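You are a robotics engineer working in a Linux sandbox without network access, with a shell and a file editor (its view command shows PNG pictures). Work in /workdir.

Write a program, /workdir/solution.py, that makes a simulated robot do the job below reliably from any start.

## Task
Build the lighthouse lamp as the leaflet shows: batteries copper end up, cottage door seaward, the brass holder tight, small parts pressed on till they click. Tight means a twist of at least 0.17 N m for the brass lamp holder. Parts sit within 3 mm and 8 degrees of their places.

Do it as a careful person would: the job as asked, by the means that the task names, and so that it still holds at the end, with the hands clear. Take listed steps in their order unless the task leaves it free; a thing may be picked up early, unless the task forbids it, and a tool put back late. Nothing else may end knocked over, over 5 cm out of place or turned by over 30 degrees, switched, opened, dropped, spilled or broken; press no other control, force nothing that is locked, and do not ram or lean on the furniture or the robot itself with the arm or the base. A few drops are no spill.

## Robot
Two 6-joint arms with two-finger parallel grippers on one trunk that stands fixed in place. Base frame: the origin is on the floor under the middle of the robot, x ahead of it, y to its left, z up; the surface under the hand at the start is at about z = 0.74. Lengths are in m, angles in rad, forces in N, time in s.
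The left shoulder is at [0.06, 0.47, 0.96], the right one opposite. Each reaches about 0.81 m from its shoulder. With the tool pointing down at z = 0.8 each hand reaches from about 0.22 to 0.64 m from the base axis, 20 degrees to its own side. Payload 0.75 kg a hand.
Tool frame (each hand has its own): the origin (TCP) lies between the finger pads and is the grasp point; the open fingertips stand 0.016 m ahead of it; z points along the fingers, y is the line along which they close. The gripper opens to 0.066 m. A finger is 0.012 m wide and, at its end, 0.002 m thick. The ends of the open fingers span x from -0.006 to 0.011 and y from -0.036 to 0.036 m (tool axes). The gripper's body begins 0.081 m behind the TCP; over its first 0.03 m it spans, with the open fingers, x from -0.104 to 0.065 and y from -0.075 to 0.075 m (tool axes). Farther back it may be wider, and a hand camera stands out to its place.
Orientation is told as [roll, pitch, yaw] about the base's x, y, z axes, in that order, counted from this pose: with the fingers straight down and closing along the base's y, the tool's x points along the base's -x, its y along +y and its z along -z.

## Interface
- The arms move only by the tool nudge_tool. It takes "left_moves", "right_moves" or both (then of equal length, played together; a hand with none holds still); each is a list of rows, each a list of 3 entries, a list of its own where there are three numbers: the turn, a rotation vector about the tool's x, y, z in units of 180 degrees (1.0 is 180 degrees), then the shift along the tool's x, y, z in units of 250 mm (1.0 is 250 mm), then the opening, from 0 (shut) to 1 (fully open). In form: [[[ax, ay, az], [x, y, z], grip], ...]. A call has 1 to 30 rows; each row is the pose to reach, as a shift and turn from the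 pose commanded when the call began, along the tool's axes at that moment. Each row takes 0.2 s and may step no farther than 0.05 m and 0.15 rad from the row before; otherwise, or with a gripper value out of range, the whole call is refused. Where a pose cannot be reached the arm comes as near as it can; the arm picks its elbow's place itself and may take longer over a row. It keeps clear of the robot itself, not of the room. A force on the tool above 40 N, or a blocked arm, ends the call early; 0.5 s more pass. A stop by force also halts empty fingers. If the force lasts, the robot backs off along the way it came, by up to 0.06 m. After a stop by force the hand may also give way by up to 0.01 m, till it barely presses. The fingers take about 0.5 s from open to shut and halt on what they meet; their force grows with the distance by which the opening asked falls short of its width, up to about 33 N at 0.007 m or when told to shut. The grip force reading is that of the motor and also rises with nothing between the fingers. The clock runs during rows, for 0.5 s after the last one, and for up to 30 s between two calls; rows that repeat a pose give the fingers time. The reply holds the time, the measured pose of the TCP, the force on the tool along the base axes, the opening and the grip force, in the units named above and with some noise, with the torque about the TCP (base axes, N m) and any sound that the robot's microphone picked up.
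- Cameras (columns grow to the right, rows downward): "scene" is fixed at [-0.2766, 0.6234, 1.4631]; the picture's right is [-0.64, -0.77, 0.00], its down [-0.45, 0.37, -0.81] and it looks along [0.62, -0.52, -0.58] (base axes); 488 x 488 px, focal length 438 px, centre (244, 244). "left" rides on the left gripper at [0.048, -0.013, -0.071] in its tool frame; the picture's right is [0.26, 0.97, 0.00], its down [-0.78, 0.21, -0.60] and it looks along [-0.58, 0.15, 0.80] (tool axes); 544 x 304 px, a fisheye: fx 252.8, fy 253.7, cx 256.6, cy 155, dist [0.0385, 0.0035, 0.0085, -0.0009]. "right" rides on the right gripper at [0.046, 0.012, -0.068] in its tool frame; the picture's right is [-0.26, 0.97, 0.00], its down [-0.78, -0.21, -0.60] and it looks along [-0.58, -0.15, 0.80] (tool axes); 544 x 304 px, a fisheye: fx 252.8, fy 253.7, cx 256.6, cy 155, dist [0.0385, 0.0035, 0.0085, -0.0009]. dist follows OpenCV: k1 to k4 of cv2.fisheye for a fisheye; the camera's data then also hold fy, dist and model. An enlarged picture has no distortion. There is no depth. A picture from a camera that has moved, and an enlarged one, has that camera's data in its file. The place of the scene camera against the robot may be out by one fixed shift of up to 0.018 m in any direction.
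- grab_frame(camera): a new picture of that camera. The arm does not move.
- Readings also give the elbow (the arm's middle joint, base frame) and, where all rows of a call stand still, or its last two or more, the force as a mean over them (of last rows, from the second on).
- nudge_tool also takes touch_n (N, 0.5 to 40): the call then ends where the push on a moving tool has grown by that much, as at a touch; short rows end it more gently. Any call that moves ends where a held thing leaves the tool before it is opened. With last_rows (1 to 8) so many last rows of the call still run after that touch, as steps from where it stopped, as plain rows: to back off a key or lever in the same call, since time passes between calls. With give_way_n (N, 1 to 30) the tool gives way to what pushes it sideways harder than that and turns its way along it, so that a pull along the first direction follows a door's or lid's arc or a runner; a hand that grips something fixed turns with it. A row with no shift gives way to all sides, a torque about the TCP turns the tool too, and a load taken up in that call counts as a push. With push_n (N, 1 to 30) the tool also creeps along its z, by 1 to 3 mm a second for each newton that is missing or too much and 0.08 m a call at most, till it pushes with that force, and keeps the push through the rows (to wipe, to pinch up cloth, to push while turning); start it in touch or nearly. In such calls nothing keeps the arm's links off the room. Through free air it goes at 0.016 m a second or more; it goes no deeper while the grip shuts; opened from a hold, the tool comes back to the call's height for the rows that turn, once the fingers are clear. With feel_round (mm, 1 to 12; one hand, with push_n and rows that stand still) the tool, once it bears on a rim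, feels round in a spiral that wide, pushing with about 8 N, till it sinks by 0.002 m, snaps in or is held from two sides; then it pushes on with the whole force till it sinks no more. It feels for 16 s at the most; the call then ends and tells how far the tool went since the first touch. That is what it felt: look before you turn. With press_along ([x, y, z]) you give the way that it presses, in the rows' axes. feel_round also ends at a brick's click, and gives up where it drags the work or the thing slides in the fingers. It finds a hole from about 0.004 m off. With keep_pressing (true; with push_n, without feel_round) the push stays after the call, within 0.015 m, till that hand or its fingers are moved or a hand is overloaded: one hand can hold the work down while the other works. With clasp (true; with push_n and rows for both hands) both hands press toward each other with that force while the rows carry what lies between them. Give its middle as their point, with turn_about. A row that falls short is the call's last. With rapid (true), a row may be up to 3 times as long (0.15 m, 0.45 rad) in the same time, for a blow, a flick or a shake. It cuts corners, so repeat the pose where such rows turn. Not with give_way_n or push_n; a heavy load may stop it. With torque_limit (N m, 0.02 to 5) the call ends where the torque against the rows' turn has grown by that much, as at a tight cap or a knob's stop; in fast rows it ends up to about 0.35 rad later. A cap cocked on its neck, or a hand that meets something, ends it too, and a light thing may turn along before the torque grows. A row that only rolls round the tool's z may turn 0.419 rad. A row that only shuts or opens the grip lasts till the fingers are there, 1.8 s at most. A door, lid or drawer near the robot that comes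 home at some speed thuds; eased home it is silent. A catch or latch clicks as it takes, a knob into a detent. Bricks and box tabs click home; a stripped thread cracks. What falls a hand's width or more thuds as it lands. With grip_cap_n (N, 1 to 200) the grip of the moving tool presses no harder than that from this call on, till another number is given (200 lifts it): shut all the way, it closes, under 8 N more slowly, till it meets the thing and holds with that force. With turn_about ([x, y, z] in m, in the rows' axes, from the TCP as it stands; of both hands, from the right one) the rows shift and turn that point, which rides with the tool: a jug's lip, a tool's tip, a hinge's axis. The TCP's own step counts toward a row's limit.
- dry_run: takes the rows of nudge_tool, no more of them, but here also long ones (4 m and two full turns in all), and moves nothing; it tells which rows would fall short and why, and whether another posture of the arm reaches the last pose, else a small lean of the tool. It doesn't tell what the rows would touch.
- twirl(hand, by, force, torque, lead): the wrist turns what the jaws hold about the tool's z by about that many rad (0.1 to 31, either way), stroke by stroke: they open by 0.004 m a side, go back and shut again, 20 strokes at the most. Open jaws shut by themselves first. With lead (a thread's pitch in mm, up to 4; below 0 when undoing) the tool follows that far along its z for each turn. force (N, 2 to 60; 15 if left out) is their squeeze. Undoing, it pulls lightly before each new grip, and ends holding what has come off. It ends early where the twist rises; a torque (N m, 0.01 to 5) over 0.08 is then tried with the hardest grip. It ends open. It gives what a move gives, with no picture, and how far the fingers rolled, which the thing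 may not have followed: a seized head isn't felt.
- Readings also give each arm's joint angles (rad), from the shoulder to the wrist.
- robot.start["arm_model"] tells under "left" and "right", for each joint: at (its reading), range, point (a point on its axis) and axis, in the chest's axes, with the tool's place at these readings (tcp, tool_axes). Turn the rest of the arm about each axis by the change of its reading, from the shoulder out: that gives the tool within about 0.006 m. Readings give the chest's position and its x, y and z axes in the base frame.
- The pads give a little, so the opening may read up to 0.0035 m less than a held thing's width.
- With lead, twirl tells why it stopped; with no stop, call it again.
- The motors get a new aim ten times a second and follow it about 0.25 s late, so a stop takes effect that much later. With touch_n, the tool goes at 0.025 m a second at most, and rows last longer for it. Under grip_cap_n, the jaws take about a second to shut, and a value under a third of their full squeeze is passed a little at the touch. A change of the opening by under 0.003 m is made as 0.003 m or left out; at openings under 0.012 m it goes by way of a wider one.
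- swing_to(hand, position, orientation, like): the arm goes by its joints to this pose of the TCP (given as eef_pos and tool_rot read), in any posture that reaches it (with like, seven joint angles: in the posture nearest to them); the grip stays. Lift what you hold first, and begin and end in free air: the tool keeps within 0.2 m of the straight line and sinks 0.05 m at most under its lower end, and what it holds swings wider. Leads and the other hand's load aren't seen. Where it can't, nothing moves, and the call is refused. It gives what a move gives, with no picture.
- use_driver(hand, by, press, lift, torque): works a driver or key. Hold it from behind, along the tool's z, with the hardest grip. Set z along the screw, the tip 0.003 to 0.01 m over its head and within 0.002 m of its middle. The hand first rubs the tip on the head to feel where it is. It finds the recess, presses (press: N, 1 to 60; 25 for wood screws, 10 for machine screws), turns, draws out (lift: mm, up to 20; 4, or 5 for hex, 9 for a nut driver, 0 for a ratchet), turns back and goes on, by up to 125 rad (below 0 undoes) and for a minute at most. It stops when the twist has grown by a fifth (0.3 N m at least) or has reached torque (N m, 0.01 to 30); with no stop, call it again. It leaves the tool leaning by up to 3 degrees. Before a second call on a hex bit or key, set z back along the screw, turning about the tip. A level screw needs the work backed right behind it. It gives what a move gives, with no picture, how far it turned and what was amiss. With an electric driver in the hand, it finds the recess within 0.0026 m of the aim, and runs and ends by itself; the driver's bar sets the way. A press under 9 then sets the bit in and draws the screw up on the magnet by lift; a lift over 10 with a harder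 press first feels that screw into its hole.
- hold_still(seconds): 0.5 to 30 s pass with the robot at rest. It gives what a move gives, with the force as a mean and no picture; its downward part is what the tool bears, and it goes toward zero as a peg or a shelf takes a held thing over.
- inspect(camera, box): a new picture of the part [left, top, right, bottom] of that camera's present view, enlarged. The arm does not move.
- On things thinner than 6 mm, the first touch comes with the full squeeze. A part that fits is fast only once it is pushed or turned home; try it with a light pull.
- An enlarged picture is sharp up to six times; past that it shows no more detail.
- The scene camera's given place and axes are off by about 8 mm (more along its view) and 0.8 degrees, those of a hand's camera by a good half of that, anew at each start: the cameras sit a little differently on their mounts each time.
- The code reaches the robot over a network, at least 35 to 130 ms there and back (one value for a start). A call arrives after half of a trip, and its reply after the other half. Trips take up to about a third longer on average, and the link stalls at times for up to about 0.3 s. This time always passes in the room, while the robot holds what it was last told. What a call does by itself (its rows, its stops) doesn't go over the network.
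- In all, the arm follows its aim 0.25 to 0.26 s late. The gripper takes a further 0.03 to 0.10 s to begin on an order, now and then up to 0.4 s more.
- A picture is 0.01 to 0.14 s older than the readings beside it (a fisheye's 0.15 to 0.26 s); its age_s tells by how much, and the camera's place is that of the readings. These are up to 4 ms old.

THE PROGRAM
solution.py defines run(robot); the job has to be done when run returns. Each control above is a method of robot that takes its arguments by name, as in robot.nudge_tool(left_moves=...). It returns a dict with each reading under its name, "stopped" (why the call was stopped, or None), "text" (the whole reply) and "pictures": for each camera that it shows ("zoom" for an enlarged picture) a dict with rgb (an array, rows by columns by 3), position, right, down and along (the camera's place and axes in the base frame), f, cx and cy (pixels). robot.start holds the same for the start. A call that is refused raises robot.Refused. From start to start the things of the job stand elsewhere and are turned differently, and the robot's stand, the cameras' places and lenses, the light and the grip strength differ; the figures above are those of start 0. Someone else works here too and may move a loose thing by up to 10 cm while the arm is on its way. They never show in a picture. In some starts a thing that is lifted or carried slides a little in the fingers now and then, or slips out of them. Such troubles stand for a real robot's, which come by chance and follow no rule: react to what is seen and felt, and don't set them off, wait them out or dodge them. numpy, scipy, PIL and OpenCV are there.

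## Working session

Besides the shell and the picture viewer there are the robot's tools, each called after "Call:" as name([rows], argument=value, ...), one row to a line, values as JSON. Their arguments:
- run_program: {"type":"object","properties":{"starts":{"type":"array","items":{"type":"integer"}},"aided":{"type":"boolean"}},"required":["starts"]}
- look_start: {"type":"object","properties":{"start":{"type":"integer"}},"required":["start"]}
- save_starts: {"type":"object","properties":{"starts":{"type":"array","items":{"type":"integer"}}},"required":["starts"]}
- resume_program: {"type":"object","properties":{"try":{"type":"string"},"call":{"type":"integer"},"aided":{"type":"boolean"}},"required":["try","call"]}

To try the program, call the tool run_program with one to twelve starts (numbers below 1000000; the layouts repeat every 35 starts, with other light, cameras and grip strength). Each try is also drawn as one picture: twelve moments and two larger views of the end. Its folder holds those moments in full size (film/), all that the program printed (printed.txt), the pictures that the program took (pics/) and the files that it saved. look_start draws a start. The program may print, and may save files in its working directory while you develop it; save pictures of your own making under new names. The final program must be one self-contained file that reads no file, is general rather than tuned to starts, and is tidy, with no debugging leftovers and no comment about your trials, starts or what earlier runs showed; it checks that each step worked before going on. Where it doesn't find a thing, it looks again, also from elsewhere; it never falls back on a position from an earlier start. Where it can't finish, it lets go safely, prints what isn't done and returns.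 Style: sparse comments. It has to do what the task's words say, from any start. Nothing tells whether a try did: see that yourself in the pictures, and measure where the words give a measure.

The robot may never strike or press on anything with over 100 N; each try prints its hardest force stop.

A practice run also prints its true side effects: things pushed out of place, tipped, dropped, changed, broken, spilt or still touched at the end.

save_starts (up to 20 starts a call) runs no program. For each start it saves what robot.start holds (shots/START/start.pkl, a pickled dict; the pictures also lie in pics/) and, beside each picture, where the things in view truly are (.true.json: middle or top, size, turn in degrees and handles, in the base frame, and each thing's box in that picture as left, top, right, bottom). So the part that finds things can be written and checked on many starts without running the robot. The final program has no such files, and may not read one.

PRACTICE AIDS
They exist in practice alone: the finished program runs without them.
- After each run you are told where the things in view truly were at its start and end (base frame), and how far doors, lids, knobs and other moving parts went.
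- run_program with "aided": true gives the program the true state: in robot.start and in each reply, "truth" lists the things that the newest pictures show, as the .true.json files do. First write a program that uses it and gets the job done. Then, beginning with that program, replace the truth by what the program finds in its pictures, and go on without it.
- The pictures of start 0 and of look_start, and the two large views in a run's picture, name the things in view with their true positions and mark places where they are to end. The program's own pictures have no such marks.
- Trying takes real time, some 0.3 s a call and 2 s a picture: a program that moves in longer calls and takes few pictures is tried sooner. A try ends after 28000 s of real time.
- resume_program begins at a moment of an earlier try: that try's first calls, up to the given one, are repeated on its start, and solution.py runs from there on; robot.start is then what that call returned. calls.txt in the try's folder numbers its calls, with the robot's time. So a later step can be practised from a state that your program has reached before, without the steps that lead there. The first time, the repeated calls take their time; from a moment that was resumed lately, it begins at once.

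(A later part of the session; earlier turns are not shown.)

```bash
cd /workdir; cat src/f_see.py src/g_room.py src/h_plan.py
```

```text
# ---------------------------------------------------------------- finding things

def on_table(P):
    return (P[..., 0] > 0.15) & (P[..., 0] < 0.86) & (np.abs(P[..., 1]) < 0.78)


def judge(view, thing):
    """The share of the thing that is in view, and how well the colours there agree."""
    u, paint, _ = view.render(thing.mesh, thing.T)
    if not len(u):
        return 0.0, 0.0
    seen = cv2.remap(view.free, u[None].astype(np.float32), None, cv2.INTER_NEAREST)[0] > 0
    return seen.mean(), view.support(u, paint)[0] / max((seen & (paint != "any")).sum(), 1)


def guesses(view, kind, centre, area):
    """The resting poses of a kind that best cover a patch of its paint, with the evidence for each."""
    found, spot = [], view.on_level(centre, TABLE + kind.mesh.middle[2])
    for tilt in kind.tilts:
        for yaw in kind.yaws(tilt):
            T = kind.resting(spot, tilt, yaw)
            u, paint, each = view.render(kind.mesh, T, 60 if kind.name == "rack" else 16)
            u, paint = u[paint != "any"], paint[paint != "any"]
            if not 0.3 < len(u) * each / area < 12:
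                break
            reach = 0.3 * np.ptp(u, axis=0).max() + 2
            shifts = centre - u.mean(0) + np.mgrid[-1:1:13j, -1:1:13j].reshape(2, -1).T * reach
            if kind.name == "rack":
                shifts = centre - u
            score = view.support(u + shifts[:, None], paint) * each
            middle = apply(T, kind.mesh.middle)
            found.append((score.max(), kind.resting(view.on_level(view.pixel(middle) + shifts[score.argmax()], middle[2]), tilt, yaw)))
    return sorted(found, key=lambda item: -item[0])


def spot_things(view, kinds, within=None):
    """Everything in a picture that looks like one of these kinds."""
    found = []
    for paint in {kind.paint for kind in kinds}:
        evidence = np.maximum(view.evidence[paint], view.evidence[{"navy": "blue", "brass": "yellow"}.get(paint, paint)])
        patches = cv2.morphologyEx((evidence > 0.6).astype(np.uint8), cv2.MORPH_CLOSE, np.ones((3, 3)))
        _, _, stats, centres = cv2.connectedComponentsWithStats(patches)
        for area, centre in zip(stats[1:, 4], centres[1:]):
            spot = view.on_level(centre, TABLE + 0.015)
            true_area = area * (apply(inv(view.T), spot)[2] / view.f / MM) ** 2
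            if not on_table(spot) or not 40 < true_area < 9000 or area < 25 or (within and norm(spot - within[0]) > within[1]):
                continue
            tries = [(score, kind, T) for kind in kinds if kind.paint == paint for score, T in guesses(view, kind, centre, area)[:2]]
            most = max([item[0] for item in tries] + [0.4 * area])
            for score, kind, T in tries:
                if score > 0.7 * most:
                    reach = np.clip(0.003 * view.f / norm(spot - view.T[:3, 3]), 5, 14)
                    fit = Fit(view, kind.mesh, T, [0.005, 0.005, 0.0012, 0.01, 0.01, 0.2], (reach, 0.6 * reach, 3), count=150)
                    thing = Thing(kind, fit.T)
                    share, agreement = judge(view, thing)
                    thing.quality = fit.score * max(agreement, 0) ** 0.5 * min(1, score / most) * np.interp(share, (0.45, 0.6, 0.9), (0, 0.8, 1))
                    if thing.quality > 0.4:
                        found.append(thing)
    return found


def choose(sightings, kinds):
    """The things that the sightings, a list for each picture, best agree on."""
    flat = [thing for things in sightings for thing in things]

    def votes(thing):
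        return sum(max([other.quality ** 6 for other in things if other.kind is thing.kind and norm(other.middle - thing.middle) < 0.016]
                       + [0]) for things in sightings) + 0.5 * thing.quality ** 6

    chosen = []
    for thing in sorted(flat, key=votes, reverse=True):
        if thing.kind in kinds and sum(other.kind is thing.kind for other in chosen) < thing.kind.count and all(
                norm((other.middle - thing.middle)[:2]) > 0.8 * (other.kind.size[1] + thing.kind.size[1]) + 0.004 for other in chosen):
            chosen.append(thing)
    return chosen


# ---------------------------------------------------------------- keeping clear

GRID = 0.002
FLOOR_PLAN = np.dstack([*np.meshgrid(np.arange(500) * GRID, np.arange(900) * GRID - 0.9), np.full((900, 500), TABLE)])


def cell(P):
    return np.clip(((P[..., :2] - FLOOR_PLAN[0, 0, :2]) / GRID).round().astype(np.int32), 0, (499, 899))


def disc(radius):
    return cv2.getStructuringElement(cv2.MORPH_ELLIPSE, (2 * radius + 1,) * 2)


def shell(*spans, step=12):
    """Points on the faces of a box given in mm."""
    P = np.stack(np.meshgrid(*(np.linspace(a, b, math.ceil((b - a) / step) + 1) for a, b in spans)), -1).reshape(-1, 3)
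    return P[((P == P.min(0)) | (P == P.max(0))).any(1)] * MM


def body_points(side):
    return np.vstack([shell((-36, 28), (-84, 84), (-100, -68)), shell((-120, -36), (-20, 20), (-136, -93)),
                      shell((35, 67), sorted((0, -25 * side)), (-90, -68)), shell((-36, 36), (-36, 36), (-235, -110), step=18)])


def finger_points(width):
    z = np.array([16.1, 11, 5, -3, -13, -25, -36, -47, -58])
    x0, x1, y0, y1 = (np.interp(z, (-47, -25, 16.1), v) for v in ((-27, -15.8, -1), (27, 16.8, 8.9), (6, 4, 0), (29, 20.4, 1.6)))
    return np.vstack([np.c_[x0 + a * (x1 - x0), side * (width / MM / 2 + y), z]
                      for side in (1, -1) for a in (0, 0.33, 0.67, 1) for y in (y0, (y0 + y1) / 2, y1)]) * MM


class Heights:
    """The room as a height for each spot of the table, also grown sideways in steps."""

    def __init__(self, ground, things=()):
        self.map = ground.astype(np.float32)
        for mesh, T in things:
            faces, layer = apply(T, mesh.V)[mesh.F[mesh.N @ T[2, :3] > -0.2]], np.zeros_like(self.map)
            tops = faces[..., 2].max(1)
            for corners, top in zip(cell(faces[np.argsort(tops)]), np.sort(tops)):
                cv2.fillConvexPoly(layer, corners, top)
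            np.maximum(self.map, layer, out=self.map)
        self.grown = np.dstack([self.map, *(cv2.dilate(self.map, disc(r)) for r in (1, 3, 6, 10))])

    def clearance(self, T, points):
        """About how far the points, in each of the poses, stay from everything; 0.02 at most."""
        P = points.astype(np.float32) @ np.swapaxes(T[..., :3, :3], -1, -2).astype(np.float32) + T[..., None, :3, 3].astype(np.float32)
        i = cell(P)
        above = np.maximum(P[..., 2:] - self.grown[i[..., 1], i[..., 0]], np.float32([-9, 0.0015, 0.003, 0.007, 0.013]))
        return np.minimum(above.min((-1, -2)), 0.02)

    def round_arm(self, arm, q):
        elbow, wrist, T = arm.links(q)
        forearm = pose(wrist[..., None, :] + (elbow - wrist)[..., None, :] * np.linspace(0.1, 0.7, 5)[:, None])
        return np.minimum(self.clearance(T, body_points(arm.side)),
                          self.clearance(forearm, shell((-35, 35), (-35, 35), (-40, -39), step=24)).min(-1))

    def in_sight(self, eye, point, short=0.04):
        """Whether nothing stands between the eyes and the point, but for its nearest surroundings."""
        way = eye - point
        length = np.linalg.norm(way, axis=-1)[..., None, None]
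        P = point[..., None, :] + way[..., None, :] / length * (short + (length - short) * np.linspace(0, 1, 40)[:, None])
        i = cell(P)
        return (P[..., 2] > self.grown[i[..., 1], i[..., 0], 2]).all(-1)

    def route(self, arm, goal, load):
        """Joint angles that lead to the goal with the arm and the load's points in the clear, or None."""
        def margin(q):
            return np.minimum(self.round_arm(arm, q), self.clearance(arm.forward(q), load))

        def stops(q):
            T = arm.forward(q)
            inward = unit((arm.shoulder - T[:3, 3]) * (1, 1, 0))
            raised = [arm.inverse(shifted(T, UP * up + inward * back)) for up in (0.03, 0.07, 0.12, 0.18, 0.25) for back in (0, 0.08)]
            raised += [q - (0, turn, fold, 0, 0, 0) for turn in (0.15, 0.3, 0.5, 0.7) for fold in (0, -0.5 * turn, -turn)]
            least = min(margin(q) - 0.001, 0.012)
            return [q] + [p for p in raised if arm.room(p) > min(arm.room(q), 0) - 0.01 and np.abs(p - q).max() < 1.2
                          and margin(p) > 0.012 and margin(np.linspace(q, p, 14)).min() > least]

        def length(ends):
            return sum(norm((b - a) * (1, 1, 1, 0.4, 0.5, 0.2)) for a, b in zip(ends, ends[1:]))

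        def free(a, b):
            count = 3 * len(arm.swing(a, b)) + 1
            near = np.linspace(0, count / 12, count)
            least = np.minimum(0.012, np.minimum(margin(a) + 0.012 * (near > 1), margin(b) + 0.012 * (near[::-1] > 1)) - 0.001)
            return (margin(np.linspace(a, b, count)) > least).all()

        start = arm.joints
        if free(start, goal):
            return arm.swing(start, goal)
        ways = [[start, a, b, goal] for a in stops(start) for b in stops(goal)]
        ways = sorted(ways, key=length)[:150] + sorted(([start, a, arm.tucked(a), arm.tucked(b), b, goal] for _, a, b, _ in ways), key=length)[:80]
        for ends in ways:
            if all(free(a, b) for a, b in zip(ends[1:-2], ends[2:-1])):
                return np.vstack([arm.swing(a, b) for a, b in zip(ends, ends[1:]) if norm(a - b) > 0])
        return None


# ---------------------------------------------------------------- planning grips

BACK_OFF = pose([0, 0, -0.045])
PITCHES = np.radians(np.arange(-180, 180, 7.5))
DEPTHS = (0.006, 0.0095, 0.0125)


def holds_of(kind):
    """The poses that a part may have in the fingers."""
    return np.array([pose([0.004, 0, depth], rot_y(pitch)) @ pose(-kind.grip) @ spin(flip)
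                     for pitch in PITCHES for depth in DEPTHS for flip in (0, math.pi)[:1 + (kind.name == "cottage")]])


def spins_of(kind, T):
    """The poses of a part that are as good as T."""
    if kind.turns:
        return T @ spin(np.array([0, math.pi][:1 + (kind.name != "cottage")]))
    if abs(T[2, 2]) > 0.98:
        return T @ spin(np.radians(np.arange(0, 360, 10)))
    return T @ spin(math.atan2(T[2, 1], T[2, 0]) + np.array([0, math.pi]))


def stance_costs(arm, heights, tools, opening, rise=0.025, back_off=True):
    """What it costs to grip or let go at each tool pose, and to come and go; infinite where it cannot be done."""
    T, costs = tools.reshape(-1, 4, 4), np.full(tools.shape[:-2], np.inf)
    k = np.flatnonzero(T[:, 2, 2] < -0.3)
    q = arm.inverse(np.stack([T[k], T[k] @ BACK_OFF if back_off else T[k], shifted(T[k], UP * rise)]))
    room = arm.room(q).min(0)
    keep = (room > 0.02) & (np.abs(q - q[0]).max((0, 2)) < 0.9)
    k, q, room = k[keep], q[:, keep], room[keep]
    fingers = heights.clearance(T[k], finger_points(opening))
    keep = fingers > 0.001
    k, q, room, fingers = k[keep], q[:, keep], room[keep], fingers[keep]
    body = heights.round_arm(arm, q[:1 + back_off]).min(0, initial=1)
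    lean = np.arccos(np.clip(-T[k, 2, 2], -1, 1))
    cost = (lean / 0.7) ** 2 + 0.1 / (room + 0.05) + ((0.02 - body) / 0.01) ** 2 + 0.0015 / fingers + 0.1 / q[0, :, 4] ** 2
    costs.flat[k] = np.where(body > 0.004, cost, np.inf)
    return costs


def gape(kind):
    return min(kind.width + 0.018, OPEN)


def slack(kind):
    return min(kind.width + 0.009, OPEN)


class Stop:
    """A pose at which a part is picked up or put down, with the best tool pose and its cost for each arm and hold."""

    def __init__(self, arms, heights, kind, T, holds, opening, rise=0.025, back_off=True):
        self.T, tools = T, spins_of(kind, T) @ inv(holds)[:, None]
        costs = np.array([stance_costs(arm, heights, tools, opening, rise, back_off) for arm in arms])
        self.costs, self.tools = costs.min(2), tools[np.arange(len(holds)), costs.argmin(2)]
        self.settled = self


def rise_over(heights, kind, T):
    """How far above this pose the part is clear of all that lies under it."""
    i = cell(apply(T, np.vstack([kind.mesh.V * (k, k, 1) for k in (0, 0.5, 1)])))
    return max(heights.grown[i[:, 1], i[:, 0], 3].max() - apply(T, kind.mesh.V)[:, 2].min(), 0.01) + 0.014


def view_poses(arm, heights, point, distance, facing=None, short=0.06):
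    """Joint angles from which the hand's camera sees the point, with their costs."""
    R = rot_z(np.radians(np.arange(0, 360, 15)))[:, None] @ rot_y(-np.radians(np.arange(-30, 50, 10))) @ DOWN_TOOL
    R = R.reshape(-1, 3, 3)
    sight = R @ unit([-0.42, 0.11 * arm.side, 0.9])
    T = pose(point - sight * distance - R @ arm.mount[:3, 3], R)
    q = arm.inverse(T)
    keep = (arm.room(q) > 0.03) & heights.in_sight(point - sight * distance, np.broadcast_to(point, sight.shape), short)
    q, T, sight = q[keep], T[keep], sight[keep]
    keep = np.minimum(heights.round_arm(arm, q), heights.clearance(T, finger_points(OPEN))) > 0.015
    q, sight = q[keep], sight[keep]
    odd = (np.arccos(-sight[:, 2]) - 0.5) ** 2
    if facing is not None:
        odd = 4 * np.min([1 + sight @ unit(side * facing + UP * 0.8) for side in (1, -1)], 0)
    return q, 4 * odd + 0.3 * np.linalg.norm((q - arm.joints) * (1, 1, 1, 0.5, 0.5, 0.5), axis=1)


def alike(kind, T, near):
    """The pose that looks like T and is turned most like near."""
    if kind.name == "chimney" and T[:3, 2] @ near[:3, 2] < 0:
        T = T @ MARKS[kind.name][3]
    M = T[:3, :3].T @ near[:3, :3]
    turn = math.atan2(M[1, 0] - M[0, 1], M[0, 0] + M[1, 1])
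    return T @ spin(round(turn / math.pi) * math.pi if kind.turns else turn)


def halts(arms, heights, thing, holds, spots):
    """Ways to put a part down in between. The buoy may be let go at a slant, from which it rocks upright."""
    kind, stops = thing.kind, []
    for spot in spots:
        for tilt in kind.tilts:
            if tilt == 0 or abs(tilt - thing.tilt) < 0.15 or (thing.tilt > 2.4 and tilt < 2.4):
                stops += [Stop(arms, heights, kind, kind.resting(spot, tilt, yaw), holds, gape(kind)) for yaw in kind.yaws(tilt)[::2]]
            if tilt == 0 and kind.name == "buoy" and thing.tilt > 1.7:
                upright = stops[-1]
                for yaw in kind.yaws(1)[::2]:
                    stops.append(Stop(arms, heights, kind, kind.resting(spot, 0.45, yaw), holds, gape(kind)))
                    stops[-1].settled = upright
    return stops


def plan(arms, heights, thing, goal, spots):
    """The first leg of the cheapest way to the goal: the arm, its tool pose, and where to put the part down, if at all."""
    kind, holds = thing.kind, holds_of(thing.kind)
    shallow = 40 * (holds @ [*kind.grip, 1])[:, 2]
    stops = [Stop(arms, heights, kind, thing.T, holds, gape(kind)),
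             Stop(arms, heights, kind, goal, holds, slack(kind), rise_over(heights, kind, goal), False)]
    if not (stops[0].costs + stops[1].costs).min() < 9:
        stops += halts(arms, heights, thing, holds, spots())
    into = np.array([(stop.costs + shallow).ravel() for stop in stops])
    out_of = np.array([(stop.settled.costs + shallow).ravel() for stop in stops])
    legs = np.array([(costs + into).min(1) for costs in out_of]) + 4
    to_go = legs[:, 1]
    for _ in range(3):
        to_go = np.minimum(to_go, (legs + to_go)[:, 2:].min(1, initial=np.inf))
    to_go[:2] = np.inf, 0
    second = (legs[0] + to_go).argmin()
    if not np.isfinite(legs[0, second] + to_go[second]):
        raise Trouble(f"the {kind.name} cannot be brought to its place")
    k, hold = divmod((out_of[0] + into[second]).argmin(), len(holds))
    return arms[k], stops[0].tools[k, hold], None if second == 1 else stops[second]
```

```bash
cd /workdir; cat src/i_survey.py src/j_hands.py src/k_job.py
```

```text
# ---------------------------------------------------------------- getting to know the table

SWEEP = ((0.24, 0), (0.32, 0), (0.40, 0), (0.44, 0.15), (0.46, 0.35), (0.47, 0.52))


def fit_mount(arm, views):
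    """Finds the camera's place on the hand from the fingers, which are what stays dark in all pictures."""
    clean = np.sort(np.stack([view.rgb for view in views]), 0)[-3]
    grey = cv2.GaussianBlur(clean.mean(2), (0, 0), 1.5)
    outline = np.dstack([(grey > 0.5 * np.percentile(grey, 80)) * 150 + 20] * 3).astype(np.uint8)
    lens, T = dict(f=views[0].f, cx=views[0].c[0] + 0.5, cy=views[0].c[1] + 0.5), np.eye(4)
    for rgb, reaches in ((outline, (60, 40, 20, 10, 5)), (clean, (5, 3, 3))):
        T = Fit(View(dict(lens, rgb=rgb), arm.told_mount), finger_mesh(views[0].width), np.eye(4), [0.005] * 3 + [0.012] * 3, reaches, T).T
    arm.mount = inv(T) @ arm.told_mount
    arm.wood = np.median(np.concatenate([view.rgb[:150].reshape(-1, 3)[::7] for view in views]), 0)


def spot_base(view):
    """The base's rough pose by its land and sea, with the evidence for it."""
    P = FLOOR_PLAN[::2, ::2] + UP * 0.022
    u = view.pixel(P)
    seen = view.sample(np.dstack([view.evidence["land"], view.evidence["sea"]]), u)
    seen = np.maximum(seen, 0) * view.inside(u)[..., None]
    grid, best = np.dstack(np.meshgrid(*[np.arange(-35, 36) * 2 * GRID] * 2)), (0, None)
    if seen.sum((0, 1)).min() > 60:
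        for yaw in np.radians(np.arange(0, 360, 7.5)):
            x, y = np.moveaxis(grid @ rot_z(yaw)[:2, :2] / MM, -1, 0)
            slab = (np.abs(x) < 67) & (np.abs(y) < 104)
            land = slab & (x > -22) & (np.hypot(x - ROD[0], y - ROD[1]) > 35) & ((np.abs(x - CELLS[0]) > 20) | (np.abs(y - CELLS[1]) > 34))
            match = cv2.matchTemplate(seen, np.dstack([land, slab & (x < -28)]).astype(np.float32) * 2 - 0.5, cv2.TM_CCORR)
            i, j = np.unravel_index(match.argmax(), match.shape)
            if match[i, j] > best[0]:
                best = (match[i, j], pose([*P[i + 35, j + 35, :2], TABLE], rot_z(yaw)))
    return best


def fit_base(view):
    evidence, T = spot_base(view)
    if evidence > 400:
        fit = Fit(view, BASE, T, [0.02] * 3 + [0.06] * 3, (24, 16, 10, 6, 3, 3))
        if fit.score > 0.7 and fit.count > 120:
            return fit
    return None


def calibrate(arms, sightings):
    """Finds the joints' offsets, the cameras' places and the base's pose from the base as seen in many postures."""
    def misfit(x):
        base, out = pose([x[0], x[1], TABLE], rot_z(x[2])), []
        for arm, (offsets, step) in zip(arms, x[3:].reshape(2, 2, 6)):
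            out += [offsets / 0.05, step / ([0.0005] * 3 + [0.003] * 3)]
            out += [gap(arm.forward(view.read + offsets) @ moved(arm.mount, step) @ seen, base) / ([0.0003] * 3 + [0.0015] * 3) * weight
                    for view, seen, weight in sightings if view.arm is arm]
        return np.concatenate(out)

    rough = sightings[-1][0].T @ sightings[-1][1]
    x = least_squares(misfit, np.r_[rough[:2, 3], yaw_of(rough), np.zeros(24)], loss="soft_l1", f_scale=2).x
    for arm, (offsets, step) in zip(arms, x[3:].reshape(2, 2, 6)):
        arm.offsets, arm.mount = offsets, moved(arm.mount, step)
    return pose([x[0], x[1], TABLE], rot_z(x[2]))


def from_above(views, images):
    """The mean of one image for each picture, laid on the table, and how many pictures show each spot."""
    total, count = np.zeros((2, *FLOOR_PLAN.shape[:2]))
    for view, image in zip(views, images):
        u = view.pixel(FLOOR_PLAN)
        seen = view.inside(u) & (view.sample(view.free, u) > 0)
        total, count = total + seen * view.sample(image.astype(np.float32), u), count + seen
    return total / np.maximum(count, 1), count


def find_leaflet(views):
    """The leaflet's pose from the foot of the largest white patch."""
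    white = from_above(views, [view.evidence["white"] > 0.3 for view in views])[0] > 0.6
    white &= on_table(FLOOR_PLAN) & (FLOOR_PLAN[..., 0] > 0.45) & (np.abs(FLOOR_PLAN[..., 1]) < 0.55)
    _, labels, stats, _ = cv2.connectedComponentsWithStats(cv2.morphologyEx(white.astype(np.uint8), cv2.MORPH_CLOSE, disc(3)))
    if stats[1:, 4].max(initial=0) < 4000:
        return None
    patch = labels == 1 + stats[1:, 4].argmax()
    rows = np.flatnonzero(patch.any(1))
    x, y = FLOOR_PLAN[rows, patch[rows].argmax(1), :2].T
    slope, foot = theilslopes(x, y, method="joint")[:2]
    near = x < foot + slope * y + 0.03
    middle = (y[near].min() + y[near].max()) / 2
    return pose([foot + slope * middle, middle, TABLE], rot_z(-math.atan(slope)))


class Room:
    """What is known of the table, and the arms' ways about it."""

    def __init__(self, robot):
        self.arms = [Arm(robot, hand) for hand in ("left", "right")]
        self.base, self.fixed, self.loose, self.built = None, [], [], {}
        self.ground = np.where(FLOOR_PLAN[..., 0] < 0.68, TABLE + 0.165, TABLE + 0.3)
        self.bare = self.cached = None

    def solids(self, skip=None):
        return [*self.fixed, *([] if self.base is None else [(BASE, self.base)]),
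                *((thing.mesh, thing.T) for thing in [*self.loose, *self.built.values()] if thing is not skip)]

    def heights(self, skip=None):
        solids = self.solids(skip)
        key = b"".join(T.tobytes() for _, T in solids), id(self.ground)
        if not self.cached or self.cached[0] != key:
            self.cached = key, Heights(self.ground, solids)
        return self.cached[1]

    def travel(self, arm, goal, skip=None):
        for other in self.arms:
            if other is not arm:
                self.park(other)
        self.move(arm, goal, skip)

    def move(self, arm, goal, skip=None):
        load = finger_points(max(arm.width, arm.opening))
        if arm.held:
            load = np.vstack([load, apply(arm.hold, arm.held.mesh.V)])
        arm.sync()
        path = self.heights(skip).route(arm, goal, load)
        if path is None:
            raise Trouble(f"the {arm.hand} arm has no free way")
        arm.follow(path)

    def park(self, arm):
        rest = pose([0.25, 0.6 * arm.side, 1.05], DOWN_TOOL)
        if norm(arm.tool[:3, 3] - rest[:3, 3]) > 0.05:
            self.move(arm, arm.inverse(rest))

    def view_of(self, point, distance, radius, facing=None):
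        """Takes the handiest free camera to where it sees the point."""
        options = [(cost + (arm.tool[1, 3] * arm.side > 0.55), k, q) for k, arm in enumerate(self.arms) if not arm.held
                   for scale in (1, 1.4) for q, cost in zip(*view_poses(arm, self.heights(), point, distance * scale, facing))
                   for cost in [cost + 2 * scale]]
        if not options:
            raise Trouble("no camera can get a view")
        _, k, q = min(options, key=lambda option: option[0])
        self.travel(self.arms[k], q)
        return self.arms[k].look(point, radius)

    def sweep(self, arm, shift=0.0):
        """Pictures of the arm's half of the table."""
        views = []
        for y, rows in ((0.46, SWEEP), (0.15, SWEEP[::-1])):
            for x, lean in rows:
                R = rot_y(-lean) @ rot_z(-0.26 * arm.side) @ DOWN_TOOL
                q = arm.inverse(pose([x + shift / 3, (y + shift) * arm.side, 1.04], R))
                if arm.room(q) > 0 and self.heights().round_arm(arm, q) > 0.015:
                    self.travel(arm, q)
                    views.append(arm.look())
        return views

    def survey(self):
        views, sightings = [], []
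        for arm in self.arms:
            arm.sync()
        for arm in self.arms:
            views += self.sweep(arm)
            fit_mount(arm, [view for view in views if view.arm is arm])
        for view in views:
            view.arm.aim(view).weigh_colours()
            fit = fit_base(view)
            if fit:
                sightings.append((view, inv(view.T) @ fit.T, 0.5))
        if not sightings:
            raise Trouble("the base is not to be seen")
        middle = np.median([(view.T @ seen)[:3, 3] for view, seen, _ in sightings], 0) + UP * 0.03
        for arm in self.arms[::-1]:
            for q in self.varied_postures(arm, middle):
                self.travel(arm, q)
                view = arm.look(middle, 0.16)
                view.weigh_colours()
                fit = fit_base(view)
                if fit:
                    sightings.append((view, inv(view.T) @ fit.T, 1.0))
        self.base = calibrate(self.arms, sightings)
        self.take_stock([view.arm.aim(view) for view in views])

    def varied_postures(self, arm, point, count=7):
        options = np.vstack([view_poses(arm, self.heights(), point, distance, short=distance)[0] for distance in (0.27, 0.33)])
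        chosen = [options[np.linalg.norm(options - arm.joints, axis=1).argmin()]]
        while len(chosen) < count:
            apart = np.linalg.norm((options[:, None] - chosen) * (2, 1.5, 1, 1, 1.5, 0.7), axis=2).min(1)
            chosen.append(options[apart.argmax()])
        return sorted(chosen, key=lambda q: q[3] + q[5])

    def take_stock(self, views):
        leaflet = find_leaflet(views)
        self.fixed = [] if leaflet is None else [(LEAFLET, leaflet)]
        sightings = []
        for view in views:
            view.ignore(self.solids())
            sightings.append(spot_things(view, KINDS.values()))
        things = choose(sightings, KINDS.values())
        self.fixed += [(thing.mesh, thing.T) for thing in things if thing.kind.name == "rack"]
        self.loose = [thing for thing in things if thing.kind.name != "rack"]
        for view in views:
            view.ignore(self.solids(), 7)
        bare, count = from_above(views, [view.bare for view in views])
        self.bare = ((bare > 0.5) | (count == 0)) & (cv2.morphologyEx((bare > 0.5).astype(np.uint8), cv2.MORPH_CLOSE, disc(30)) > 0)
        clutter = cv2.morphologyEx(((bare < 0.2) & (count > 0) & (FLOOR_PLAN[..., 0] > 0.3)).astype(np.uint8), cv2.MORPH_OPEN, disc(5))
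        self.ground = TABLE + np.maximum(0.03 * clutter, 0.025 * (FLOOR_PLAN[..., 0] < 0.17))
        for arm in self.arms:
            self.ground[np.linalg.norm((FLOOR_PLAN - arm.shoulder)[..., :2], axis=2) < 0.08] = TABLE + 0.12


# ---------------------------------------------------------------- handling parts

def centred(kind, hold):
    """A hold as it is once the fingers have shut on the part."""
    point = apply(hold, kind.grip)
    R = hold[:3, :3]
    R = (turn_onto(R[:, 1], (0, np.sign(R[1, 1]), 0)) if kind.turns else turn_onto(R[:, 2], R[:, 2] * (1, 0, 1))) @ R
    return pose(point * (1, 0, 1) - R @ kind.grip, R)


class Hands(Room):
    def look_at(self, arm, thing):
        view = arm.look(thing.middle, max(1.7 * thing.mesh.radius, 0.03))
        view.blockers += [(mesh, T) for mesh, T in self.solids(thing) if norm(T[:3, 3] - thing.middle) < 0.2]
        return view

    def refit(self, view, thing):
        """Puts a loose thing's pose right from a picture; tells whether it was there."""
        view.weigh_colours()
        found = spot_things(view, [thing.kind])
        found.append(Thing(thing.kind, thing.T))
        for other in found:
            fit = Fit(view, thing.mesh, other.T, [0.004, 0.004, 0.0012, 0.01, 0.01, 0.15], (4, 3) if other.quality else (24, 12, 6, 3))
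            share, agreement = judge(view, Thing(thing.kind, fit.T))
            other.T, other.quality = fit.T, fit.score * max(agreement, 0) ** 0.5 * (share > 0.5)
        best = max(found, key=lambda other: other.quality - 0.02 * angle(other.T[:3, 2], thing.T[:3, 2]))
        if best.quality < 0.5:
            return False
        thing.T, thing.quality = alike(thing.kind, best.T, thing.T), best.quality
        return True

    def tell_ends(self, thing):
        """Looks for the cottage's door or the chimney's hole."""
        mark, normal, plain, half_turn = MARKS[thing.kind.name]
        view = self.view_of(thing.middle, 0.17, max(1.7 * thing.mesh.radius, 0.03), thing.T[:3, :3] @ normal)
        if not self.refit(view, thing):
            raise Trouble(f"the {thing.kind.name} is not where it was")
        eye = unit(view.T[:3, 3] - thing.middle)
        T = max(thing.T, thing.T @ half_turn, key=lambda T: eye @ T[:3, :3] @ normal)
        if eye @ T[:3, :3] @ normal < 0.3:
            raise Trouble(f"the {thing.kind.name}'s ends are out of sight")
        tones = view.sample(view.tones, view.pixel(apply(T, [mark, plain]))[None])[0, :, 0]
        thing.T, thing.ends_known = T if tones[0] < 0.8 * tones[1] else T @ half_turn, True
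        return tones

    def pick(self, arm, thing, tool):
        kind, was = thing.kind, thing.T
        arm.opening = gape(kind)
        self.travel(arm, arm.inverse(tool @ BACK_OFF), thing)
        if not self.refit(self.look_at(arm, thing), thing):
            raise Trouble(f"the {kind.name} is not where it was")
        change = gap(thing.T @ pose(kind.grip), was @ pose(kind.grip))
        if norm(change[:3]) > 0.008 or norm(change[3:]) > 0.2:
            raise Trouble(f"the {kind.name} has moved")
        tool = thing.T @ inv(was) @ tool
        arm.line(tool @ pose([0, 0, -0.014]), 0.012)
        arm.line(tool, 0.005)
        arm.settle(tool, 0.001, 2)
        arm.fingers(kind.width - 0.012)
        if abs(arm.width - kind.width + 0.001) > 0.004:
            arm.fingers(gape(kind))
            arm.line(tool @ BACK_OFF)
            raise Trouble(f"the {kind.name} was missed")
        arm.held, arm.hold = thing, centred(kind, inv(arm.tool) @ thing.T)
        self.loose.remove(thing)
        arm.line(shifted(tool, UP * 0.025), 0.008)
        self.check_hold(arm)

    def check_hold(self, arm):
        """Measures how the part sits in the fingers."""
        thing = arm.held
        if arm.width < thing.kind.width - 0.006:
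            raise Trouble(f"the {thing.kind.name} has slipped out")
        view = arm.look(apply(arm.tool @ arm.hold, thing.mesh.middle), max(1.25 * thing.mesh.radius, 0.022))
        fit = Fit(view, thing.mesh, view.tool @ arm.hold, [0.002, 0.0005, 0.002, 0.03, 0.05, 0.03], (20, 10, 5, 3), axes=view.tool[:3, :3])
        if fit.score > 0.5:
            arm.hold = inv(view.tool) @ fit.T
        return view, fit

    def tool_for(self, arm, T, near):
        return alike(arm.held.kind, T, near @ arm.hold) @ inv(arm.hold)

    def bring(self, arm, T, above):
        """Carries the held part to a little above this pose; gives the tool's pose for it."""
        kind = arm.held.kind
        rise = rise_over(self.heights(), kind, T)
        stop = Stop([arm], self.heights(), kind, T, arm.hold[None], slack(kind), rise, False)
        if not np.isfinite(stop.costs[0, 0]):
            raise Trouble(f"the {kind.name} cannot be set down as it is held")
        tool = stop.tools[0, 0]
        self.travel(arm, arm.inverse(shifted(tool, UP * rise)))
        self.check_hold(arm)
        tool = self.tool_for(arm, T, tool)
        if rise > above + 0.02:
            arm.line(shifted(tool, UP * (above + 0.008)), 0.015)
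            self.check_hold(arm)
            tool = self.tool_for(arm, T, tool)
        arm.line(shifted(tool, UP * above), 0.004)
        return tool, rise

    def let_go(self, arm):
        thing, arm.held = arm.held, None
        thing.T = arm.tool @ arm.hold
        arm.fingers(slack(thing.kind))
        return thing

    def put_down(self, arm, T, settled):
        tool, _ = self.bring(arm, T, 0.004)
        arm.line(shifted(tool, -UP * 0.001), 0.002, learn=False)
        thing = self.let_go(arm)
        thing.T = settled
        self.loose.append(thing)
        arm.line(shifted(tool, UP * 0.025), 0.008)

    def free_spots(self, kind):
        """Some roomy places on the table, spread over the arms' reach."""
        taken = (self.heights().map > TABLE + 0.002) | ~self.bare
        space = cv2.distanceTransform((~taken).astype(np.uint8), cv2.DIST_L2, 5) * GRID
        spots = []
        for wish in ((0.28, 0), (0.36, -0.1), (0.36, 0.1), (0.36, 0.3), (0.36, -0.3), (0.42, 0.47), (0.42, -0.47)):
            merit = np.minimum(space, 0.075) - 0.3 * np.linalg.norm(FLOOR_PLAN[..., :2] - wish, axis=2) - (space < kind.size[0] + 0.02)
            spot = FLOOR_PLAN.reshape(-1, 3)[merit.argmax()]
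            if all(norm(spot - other) > 0.03 for other in spots):
                spots.append(spot)
        return spots


# ---------------------------------------------------------------- the job

class Builder(Hands):
    def fetch(self, seat):
        """Gets a part for this seat into a hand that can bring it there."""
        goal = self.base @ seat.T
        thing = min((thing for thing in self.loose if thing.kind is seat.kind), key=lambda thing: norm(thing.middle - goal[:3, 3]))
        for _ in range(6):
            if not thing.ends_known:
                self.tell_ends(thing)
            arm, tool, halt = plan(self.arms, self.heights(thing), thing, goal, lambda: self.free_spots(seat.kind))
            self.pick(arm, thing, tool)
            if halt is None:
                return arm
            self.put_down(arm, halt.T, halt.settled.T)
        raise Trouble(f"the {seat.kind.name} does not come into a good grip")

    def insert(self, arm, seat):
        tool, rise = self.bring(arm, self.base @ seat.T, seat.entry + 0.003)
        arm.sounds = []
        for height in (seat.entry + 0.002, *np.arange(seat.entry - 0.003, 0.001, -0.005), 0):
            arm.line(shifted(tool, UP * height), 0.002, learn=height > seat.entry)
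            if arm.tool[2, 3] - tool[2, 3] - height > 0.003:
                break
        for force in (5, 12, 19, 26) if seat.clicks else (5, 10):
            arm.press(shifted(tool, UP * (arm.tool[2, 3] - tool[2, 3])), force)
            if "click" in arm.sounds:
                break
        arm.press(arm.tool, 1)
        self.built[seat] = thing = self.let_go(arm)
        view = self.look_at(arm, thing)
        fit = Fit(view, thing.mesh, thing.T, [0.002] * 3 + [0.03] * 3, (16, 8, 4, 3))
        thing.T = fit.T
        arm.line(shifted(tool, UP * rise), 0.015)
        return view, fit
```

```bash
cd /workdir; for f in live hooks main show sub dev; do echo "### $f"; cat tools/$f.py; done; ls runs | tail; ls runs/018 | head -30; cat runs/018/log.txt | cut -c1-220 | tail -70
```

```text
### live
"""sources as one namespace + logging, for experiments"""
import glob, pickle, sys, time, os, types, functools
for _f in sorted(glob.glob('/workdir/src/*.py')): exec(compile(open(_f).read(),_f,'exec'))
np.set_printoptions(suppress=True,precision=4,linewidth=200)
class Rec:
    """passes calls on and counts them"""
    def __init__(s,robot): s.r=robot; s.start=robot.start; s.Refused=robot.Refused; s.n=0; s.last=robot.start
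    def __getattr__(s,n):
        if n.startswith('__'): raise AttributeError(n)
        def f(**k):
            s.n+=1; r=getattr(s.r,n)(**k)
            if 'time' in r:
                s.last=r
                extra=[l for l in r['text'].split('\n') if not l.startswith(('time','left_','right_','chest','left joints','right joints'))]
                if extra or r['stopped']: log('   REPLY',n,r['stopped'],' | '.join(extra)[:400])
            return r
        return f
REC=[None]; LOG=[None]
def log(*a):
    if LOG[0] is None: LOG[0]=open('log.txt','w',buffering=1)
    print(REC[0].n if REC[0] else 0,*a,file=LOG[0])
def pack(v,**k):
    return dict(png=cv2.imencode('.png',v.rgb)[1],f=v.f,c=v.c,hand=v.arm.hand,width=v.width,read=v.read,T=v.T,**k)
def mm(v,n=1): return np.round(np.asarray(v)*1e3,n).tolist()
MESHES={id(k.mesh):k.name for k in KINDS.values()}; MESHES[id(BASE)]='BASE'; MESHES[id(LEAFLET)]='LEAFLET'
class Saver(pickle.Pickler):
    def persistent_id(s,o):
        if isinstance(o,Rec): return ('robot',)
        if isinstance(o,Kind): return ('kind',o.name)
        if isinstance(o,Seat): return ('seat',SEATS.index(o))
        if isinstance(o,Mesh) and id(o) in MESHES: return ('mesh',MESHES[id(o)])
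        if isinstance(o,(Heights,View)): return ('none',)
class Loader(pickle.Unpickler):
    def find_class(s,m,n): return globals()[n] if m=='live' else super().find_class(m,n)
    def persistent_load(s,p):
        return {'robot':lambda:REC[0],'kind':lambda:KINDS[p[1]],'seat':lambda:SEATS[p[1]],'none':lambda:None,'mesh':lambda:KINDS[p[1]].mesh if p[1] in KINDS else globals()[p[1]]}[p[0]]()
def checkpoint(job,label=''):
    r=job.arms[0].call('hold_still',seconds=.5); os.makedirs('ck',exist_ok=True); c,job.cached=job.cached,None
    with open(f"ck/{r['time']:.1f}_{r['left_eef_pos'][0]:.3f}_{r['right_eef_pos'][0]:.3f}.pkl",'wb') as f: Saver(f).dump((job,REC[0].n))
    job.cached=c; log('CHECKPOINT',label,'t',r['time'])
def restore(start):
    fs=glob.glob('/workdir/runs/*/ck/*.pkl')
    def d(f):
        t,a,b=map(float,os.path.basename(f)[:-4].split('_')); return (round(abs(t-start['time'])/2+abs(a-start['left_eef_pos'][0])*300+abs(b-start['right_eef_pos'][0])*300,1),-os.path.getmtime(f))
    f=min(fs,key=d); job,n=Loader(open(f,'rb')).load(); REC[0].n=n; log('RESTORED',f,d(f)[0]); return job
def keep(view,tag,things=(),**k):
    os.makedirs('views',exist_ok=True)
    pickle.dump(pack(view,tag=tag,tool=view.tool,things=[(MESHES[id(m)],T) for m,T in things],blockers=[(MESHES[id(m)],T) for m,T in view.blockers if id(m) in MESHES],wood=view.arm.wood,**k),open(f"views/{REC[0].n:04d}_{tag.replace(' ','')}.pkl",'wb'))
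def watch(cls,name,after=None,before=None):
    f=getattr(cls,name)
    @functools.wraps(f)
    def g(*a,**k):
        pre=before(*a,**k) if before else None
        try: r=f(*a,**k)
        except Trouble as e: log('  TROUBLE in',name,':',e); raise
        if after: after(r,pre,*a,**k)
        return r
    setattr(cls,name,g)
if os.path.exists('/workdir/tools/hooks.py'): exec(compile(open('/workdir/tools/hooks.py').read(),'hooks.py','exec'))
### hooks
def _dev(A,B,R=np.eye(3)):
    g=gap(A,B); return f"{mm(R.T@g[:3])} {np.degrees(R.T@g[3:]).round(1).tolist()}"
def _lean(T): return round(math.degrees(math.atan2(-T[2,0],-T[2,2])))
_plan=plan
def plan(arms,heights,thing,*a,**k):
    t=time.time(); r=_plan(arms,heights,thing,*a,**k)
    log('PLAN',thing.kind.name,mm(thing.middle,0),round(math.degrees(thing.tilt)),r[0].hand,'lean',_lean(r[1]),'halt',None if r[2] is None else (mm(r[2].T[:2,3],0),round(math.degrees(angle(r[2].T[:3,2],UP)))),f'{time.time()-t:.1f}s'); return r
def _refit(r,pre,s,v,th): log('  refit',th.kind.name,r,round(th.quality,2),_dev(th.T,pre)); keep(v,'refit '+th.kind.name,[(th.mesh,th.T)])
watch(Hands,'refit',_refit,lambda s,v,th:th.T)
def _hold(r,pre,s,a):
    v,f=r; log('  hold',round(f.score,2),f.count,'w',mm(a.width),_dev(a.hold@pose(a.held.kind.grip),pre@pose(a.held.kind.grip)),'at',mm(apply(a.hold,a.held.kind.grip)),'lean',_lean(v.tool)); keep(v,'hold '+a.held.kind.name,[(a.held.mesh,f.T)],prior=v.tool@pre,base=s.base)
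watch(Hands,'check_hold',_hold,lambda s,a:a.hold)
def _line(r,pre,a,T,*x,**k):
    if a.held: log('    line z',mm(T[2,3]-TABLE),'err',_dev(a.tool@a.hold,T@a.hold),a.force.round().tolist())
watch(Arm,'line',_line)
watch(Arm,'press',lambda r,pre,a,T,f,*x,**k:log('    press',f,*x,'z',mm(T[2,3]-TABLE),'err',_dev(a.tool,T),a.force.round().tolist(),'w',mm(a.width)))
def _ins(r,pre,s,a,seat):
    v,f=r; th=s.built[seat]; log('  SEATED',seat.kind.name,round(f.score,2),_dev(f.T,alike(th.kind,s.base@seat.T,f.T)),a.sounds); keep(v,'seated '+th.kind.name,[(th.mesh,f.T)],base=s.base)
watch(Builder,'insert',_ins)
watch(Hands,'tell_ends',lambda r,pre,s,th:log('  ends',r))
def _stock(s,views):
    for k,v in enumerate(views): keep(v,f'survey{k:02d}',base=s.base)
watch(Room,'take_stock',before=_stock)
def _send(r,pre,a,*x,**k):
    with open('moves.pkl','ab') as f: pickle.dump((REC[0].n,a.hand,a.inverse(a.command),a.joints-a.offsets,pre,a.way.copy(),bool(a.held),a.force),f)
watch(Arm,'send',_send,lambda a,*x,**k:a.joints-a.offsets)
### main
import sys; sys.path.insert(0,'/workdir/tools')
from live import *
import traceback
def run(robot):
    REC[0]=rb=Rec(robot); t=time.time()
    try:
        if robot.start['time']>1: job=restore(robot.start)
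        else:
            job=Builder(rb); job.survey()
            log('base',mm(job.base[:2,3]),yaw_of(job.base),[mm(a.offsets) for a in job.arms],time.time()-t)
            log(' '.join(f"{th.kind.name}:{th.quality:.2f}" for th in job.loose),[(MESHES[id(m)],mm(T[:2,3],0),round(yaw_of(T),2)) for m,T in job.fixed])
            cv2.imwrite('map.png',np.dstack([np.clip((job.heights().map-TABLE)*3000,0,255)]*2+[job.bare*90]).astype(np.uint8).transpose(1,0,2)[::-1,::-1])
            checkpoint(job)
        for seat in SEATS[:8]:
            if seat not in job.built: job.insert(job.fetch(seat),seat); checkpoint(job)
    except Exception: log(traceback.format_exc()[-900:])
### show
"""show.py run pattern... : montage of kept views with their outlines"""
import sys; sys.path.insert(0,'/workdir/tools')
from dev import *
def mesh_of(n): return KINDS[n].mesh if n in KINDS else globals()[n]
def load_view(f):
    p=pickle.load(open(f,'rb')); v=View(dict(rgb=cv2.imdecode(p['png'],1),f=p['f'],cx=p['c'][0]+.5,cy=p['c'][1]+.5),p['T'])
    v.__dict__.update({k:p[k] for k in p if k not in('png','c','blockers')}); v.blockers=[(finger_mesh(v.width),v.tool)]+[(mesh_of(n),T) for n,T in p['blockers']]
    v.arm=Dummy(None); v.arm.wood=p['wood']; v.name=f.split('/')[-1][:-4]; return v
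def files(run,*pats): return sorted({f for p in pats for f in glob.glob(f'/workdir/runs/{run}*/views/*{p}*')})
if __name__=='__main__':
    fs=files(*sys.argv[1:]); ims=[]; cols=2 if len(fs)<=4 else 3 if len(fs)<=6 else 4 if len(fs)<=12 else 6; size=min(544,1500//cols)
    for f in fs[:30]:
        v=load_view(f); im=draw(v,[(mesh_of(n),T) for n,T in v.things],1); k=size/max(im.shape); im=cv2.resize(im,None,fx=k,fy=k,interpolation=cv2.INTER_AREA)
        cv2.putText(im,v.name,(3,12),0,.42,(0,255,0),1); ims.append(im)
    mont(ims,'/workdir/v/g.png',cols)
### sub
def sub(f,*pairs):
    f='/workdir/src/'+f if '/' not in f else f; s=open(f).read()
    for a,b in zip(pairs[::2],pairs[1::2]):
        if isinstance(a,tuple):
            i=s.index(a[0]); j=s.index(a[1],i+1) if a[1] else len(s); s=s[:i]+b+s[j:]
        else:
            assert s.count(a)==1,(f,a,s.count(a)); s=s.replace(a,b)
    open(f,'w').write(s)
### dev
"""loads the sources as one namespace, plus drawing helpers"""
import glob, pickle, sys
for _f in sorted(glob.glob('/workdir/src/*.py')): exec(compile(open(_f).read(),_f,'exec'))
from mont import mont
np.set_printoptions(suppress=True,precision=4,linewidth=160)
def draw(view,things,scale=2,col=(0,255,255),crop=None):
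    im=cv2.resize(view.rgb[...,::-1],None,fx=scale,fy=scale,interpolation=cv2.INTER_CUBIC)
    U=[]
    for mesh,T in things:
        P,_,w=view.outline(mesh,T,1500); u=(view.pixel(apply(T,P))+.5)*scale-.5; U.append(u)
        for a,k in zip(u,w): cv2.circle(im,tuple(int(v*16) for v in a),10,col if k==1 else (255,0,255),-1,cv2.LINE_AA,4)
    if crop is not None:
        U=np.vstack(U); a=np.maximum(U.min(0)-crop,0).astype(int); b=(U.max(0)+crop).astype(int); im=im[a[1]:b[1],a[0]:b[0]]
    return im
def load(run):
    d=glob.glob(f'/workdir/runs/{run:03d}_*')[0]
    L=pickle.load(open(d+'/log.pkl','rb')); out=[]; last=None
    for name,k,r,cmd in L:
        if 'time' in r: last=r
        if name=='inspect': out.append((k['camera'],r['pictures']['zoom'],last,cmd,r.get('truth')))
    return out
def rect(view,T,x0,x1,y0,y1,z,res=0.0003):
    xs=np.arange(x1,x0,-res); ys=np.arange(y1,y0,-res)
    P=np.stack(np.broadcast_arrays(xs[:,None],ys[None,:],z),-1); u=view.pixel(apply(T,P)).astype(np.float32)
    return cv2.remap(view.rgb,u[...,0],u[...,1],cv2.INTER_CUBIC)
def shape_fit(build,p,free,views,Ts,spread=(.03,)*3+(.1,)*3,reaches=(6,4,3,3),T0=None,verbose=True,groups=None,psig=5.0):
    """joint fit of shape parameters (mm) and one pose for each view (or group); build(p) gives a mesh that is not done()"""
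    from scipy.spatial import cKDTree
    p=dict(p); Ts=list(Ts); T0=list(Ts) if T0 is None else T0; p0=dict(p)
    raw=lambda m: np.vstack([m.V,m.lines[:,0],m.lines[:,1]])
    groups=list(range(len(views))) if groups is None else groups
    for reach in reaches:
        m=build(p); V=raw(m); dV=np.stack([(raw(build({**p,k:p[k]+.01}))-V)/.01 for k in free],-1); tree=cKDTree(V); m.done(getattr(m,'crease',0.6))
        data=[]
        for v,T in zip(views,Ts):
            A,B,wt=m.edges(apply(inv(T),v.T[:3,3]))
            L=np.minimum(np.linalg.norm(v.pixel(apply(T,A))-v.pixel(apply(T,B)),axis=1),1500); ends=np.cumsum(L)
            at=np.arange(1,ends[-1],2.5); k=np.searchsorted(ends,at); fr=((ends[k]-at)/L[k])[:,None]
            P=B[k]+(A[k]-B[k])*fr; keep=np.flatnonzero(v.inside(v.pixel(apply(T,P))))
            keep=keep[~v.hidden(apply(T,P[keep]),[(m,T)]+v.blockers)]; k,fr,P=k[keep],fr[keep],P[keep]
            if len(P)<8: data.append(None); continue
            dP=dV[tree.query(B[k])[1]]*(1-fr[...,None])+dV[tree.query(A[k])[1]]*fr[...,None]
            W=apply(T,P); u=v.pixel(W); t=v.pixel(apply(T,P+(B-A)[k]*1e-3))-u; n=t[:,::-1]*(1,-1)/np.linalg.norm(t,axis=1)[:,None]
            off,hei=v.find_edges(u,n,reach); c=apply(inv(v.T),W)
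            g=(np.c_[n,-np.sum(n*c[:,:2],axis=1)/c[:,2]]*(v.f/c[:,2:]))@v.T[:3,:3].T
            data.append((np.c_[g,np.cross(W-T[:3,3],g)],np.einsum('ni,nik->nk',g@T[:3,:3],dP),off,np.clip(hei/.04-.4,0,1)*np.sqrt(hei/np.maximum(hei.max(1),1e-6)[:,None]),wt[k]))
        G=sorted(set(groups)); nf=len(free); x=np.zeros(nf+6*len(G)); Pr=np.diag(1/np.square(spread))
        for sig in np.maximum(reach*np.array([.6,.45,.33,.25,.2,.2]),.7):
            H=np.zeros((len(x),len(x))); b=np.zeros(len(x)); H[:nf,:nf]+=np.eye(nf)/psig**2; b[:nf]-=np.array([p[k]-p0[k] for k in free])/psig**2; rs=[]
            for gi,gname in enumerate(G):
                i=groups.index(gname); s=slice(nf+6*gi,nf+6*gi+6); H[s,s]+=Pr; b[s]-=Pr@gap(Ts[i],T0[i])
            for d,gname in zip(data,groups):
                if d is None: continue
                gi=G.index(gname); idx=np.r_[np.arange(nf),nf+6*gi+np.arange(6)]; J=np.c_[d[1],d[0]]
                like=d[3]*np.exp(-.5*((d[2]-(J@x[idx])[:,None])/sig)**2); tot=like.sum(1); aim=(like*d[2]).sum(1)/np.maximum(tot,1e-9)
                w=d[4]*tot/(tot+.15)/sig**2; H[np.ix_(idx,idx)]+=(J.T*w)@J; b[idx]+=(J.T*w)@aim; rs.append(np.sqrt(w@(aim-J@x[idx])**2/max(w.sum(),1e-9)))
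            x=np.linalg.solve(H,b)
        for k,dx in zip(free,x): p[k]+=dx
        Ts=[moved(T,x[nf+6*G.index(g):][:6]) for T,g in zip(Ts,groups)]
    if verbose:
        sd=np.sqrt(np.diag(np.linalg.inv(H)))
        print('rms',round(np.mean(rs),3),' '.join(f'{k}={p[k]:.2f}'+(f'(±{s:.1f})' if s>.15 else '') for k,s in zip(free,sd)))
    return p,Ts
def tool_of(r,h):
    import xlib
    return pose(r[h+'_eef_pos'],xlib.rpy2R(r[h+'_tool_rot']))
def line_fit(lines,x0,sd,views,reaches=(25,12,6,4,3)):
    """lines(x) -> for each view (camera pose, points, directions); fits x to the edges"""
    x=np.array(x0,float); sd=np.array(sd,float)
    def px(x):
        out=[]
        for v,(T,P,Dr) in zip(views,lines(x)):
            v.T=T; u=v.pixel(P); out.append((u,v.pixel(P+Dr*1e-4)-u))
        return out
    for reach in reaches:
        U=px(x); N=[t[:,::-1]*(1,-1)/np.linalg.norm(t,axis=1)[:,None] for u,t in U]
        J=np.stack([np.concatenate([np.sum((a[0]-b[0])*n,1) for a,b,n in zip(px(x+np.eye(len(x))[k]*sd[k]*1e-3),U,N)])/1e-3 for k in range(len(x))],1)
        E=[v.find_edges(u,n,reach) for v,(u,t),n in zip(views,U,N)]
        off=np.vstack([e[0] for e in E]); hei=np.vstack([e[1]*v.inside(u)[:,None] for e,v,(u,t) in zip(E,views,U)])
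        tr=np.clip(hei/.1-.4,0,1)*(hei/np.maximum(hei.max(1),1e-6)[:,None]); s=np.zeros(len(x))
        for sig in np.maximum(reach*np.array([.6,.45,.33,.25,.2,.2]),.7):
            like=tr*np.exp(-.5*((off-(J@s)[:,None])/sig)**2); tot=like.sum(1); aim=(like*off).sum(1)/np.maximum(tot,1e-9); w=tot/(tot+.15)/sig**2
            H=(J.T*w)@J+np.eye(len(x)); s=np.linalg.solve(H,(J.T*w)@aim-(x-x0)/sd)
        x=x+s*sd
    px(x); print('rms',np.sqrt(w@(aim-J@s)**2/w.sum()).round(2),'in',(tot>.3).mean().round(2))
    return x,np.sqrt(np.diag(np.linalg.inv(H)))*sd
class Dummy:
    def __init__(s,start): s.start=start
def load_survey(d):
    S=pickle.load(open(d+'/survey.pkl','rb')); n=int(d.split('start')[-1].split('_')[0])
    st=dict(S['start']); st['pictures']=pickle.load(open(f'/workdir/shots/{n%35}/start.pkl','rb'))['pictures']
    arms={h:Arm(Dummy(st),h) for h in ('left','right')}
    for h,a in arms.items(): a.told_mount=a.mount=S['mount'][h]
    return arms,[unpack(p,arms) for p in S['views']],st
def unpack(p,arms):
    v=View(dict(rgb=cv2.imdecode(p['png'],1),f=p['f'],cx=p['c'][0]+.5,cy=p['c'][1]+.5),p['T'])
    v.arm,v.width,v.read,v.tag=arms[p['hand']],p['width'],p['read'],p.get('tag')
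    return v.arm.aim(v)
011_start6
011_start7
011_start8
012_start5
013_start5
014_start5
015_start5
016_start5
017_start5
018_start5ls: cannot access 'runs/018': No such file or directory
cat: runs/018/log.txt: No such file or directory
```

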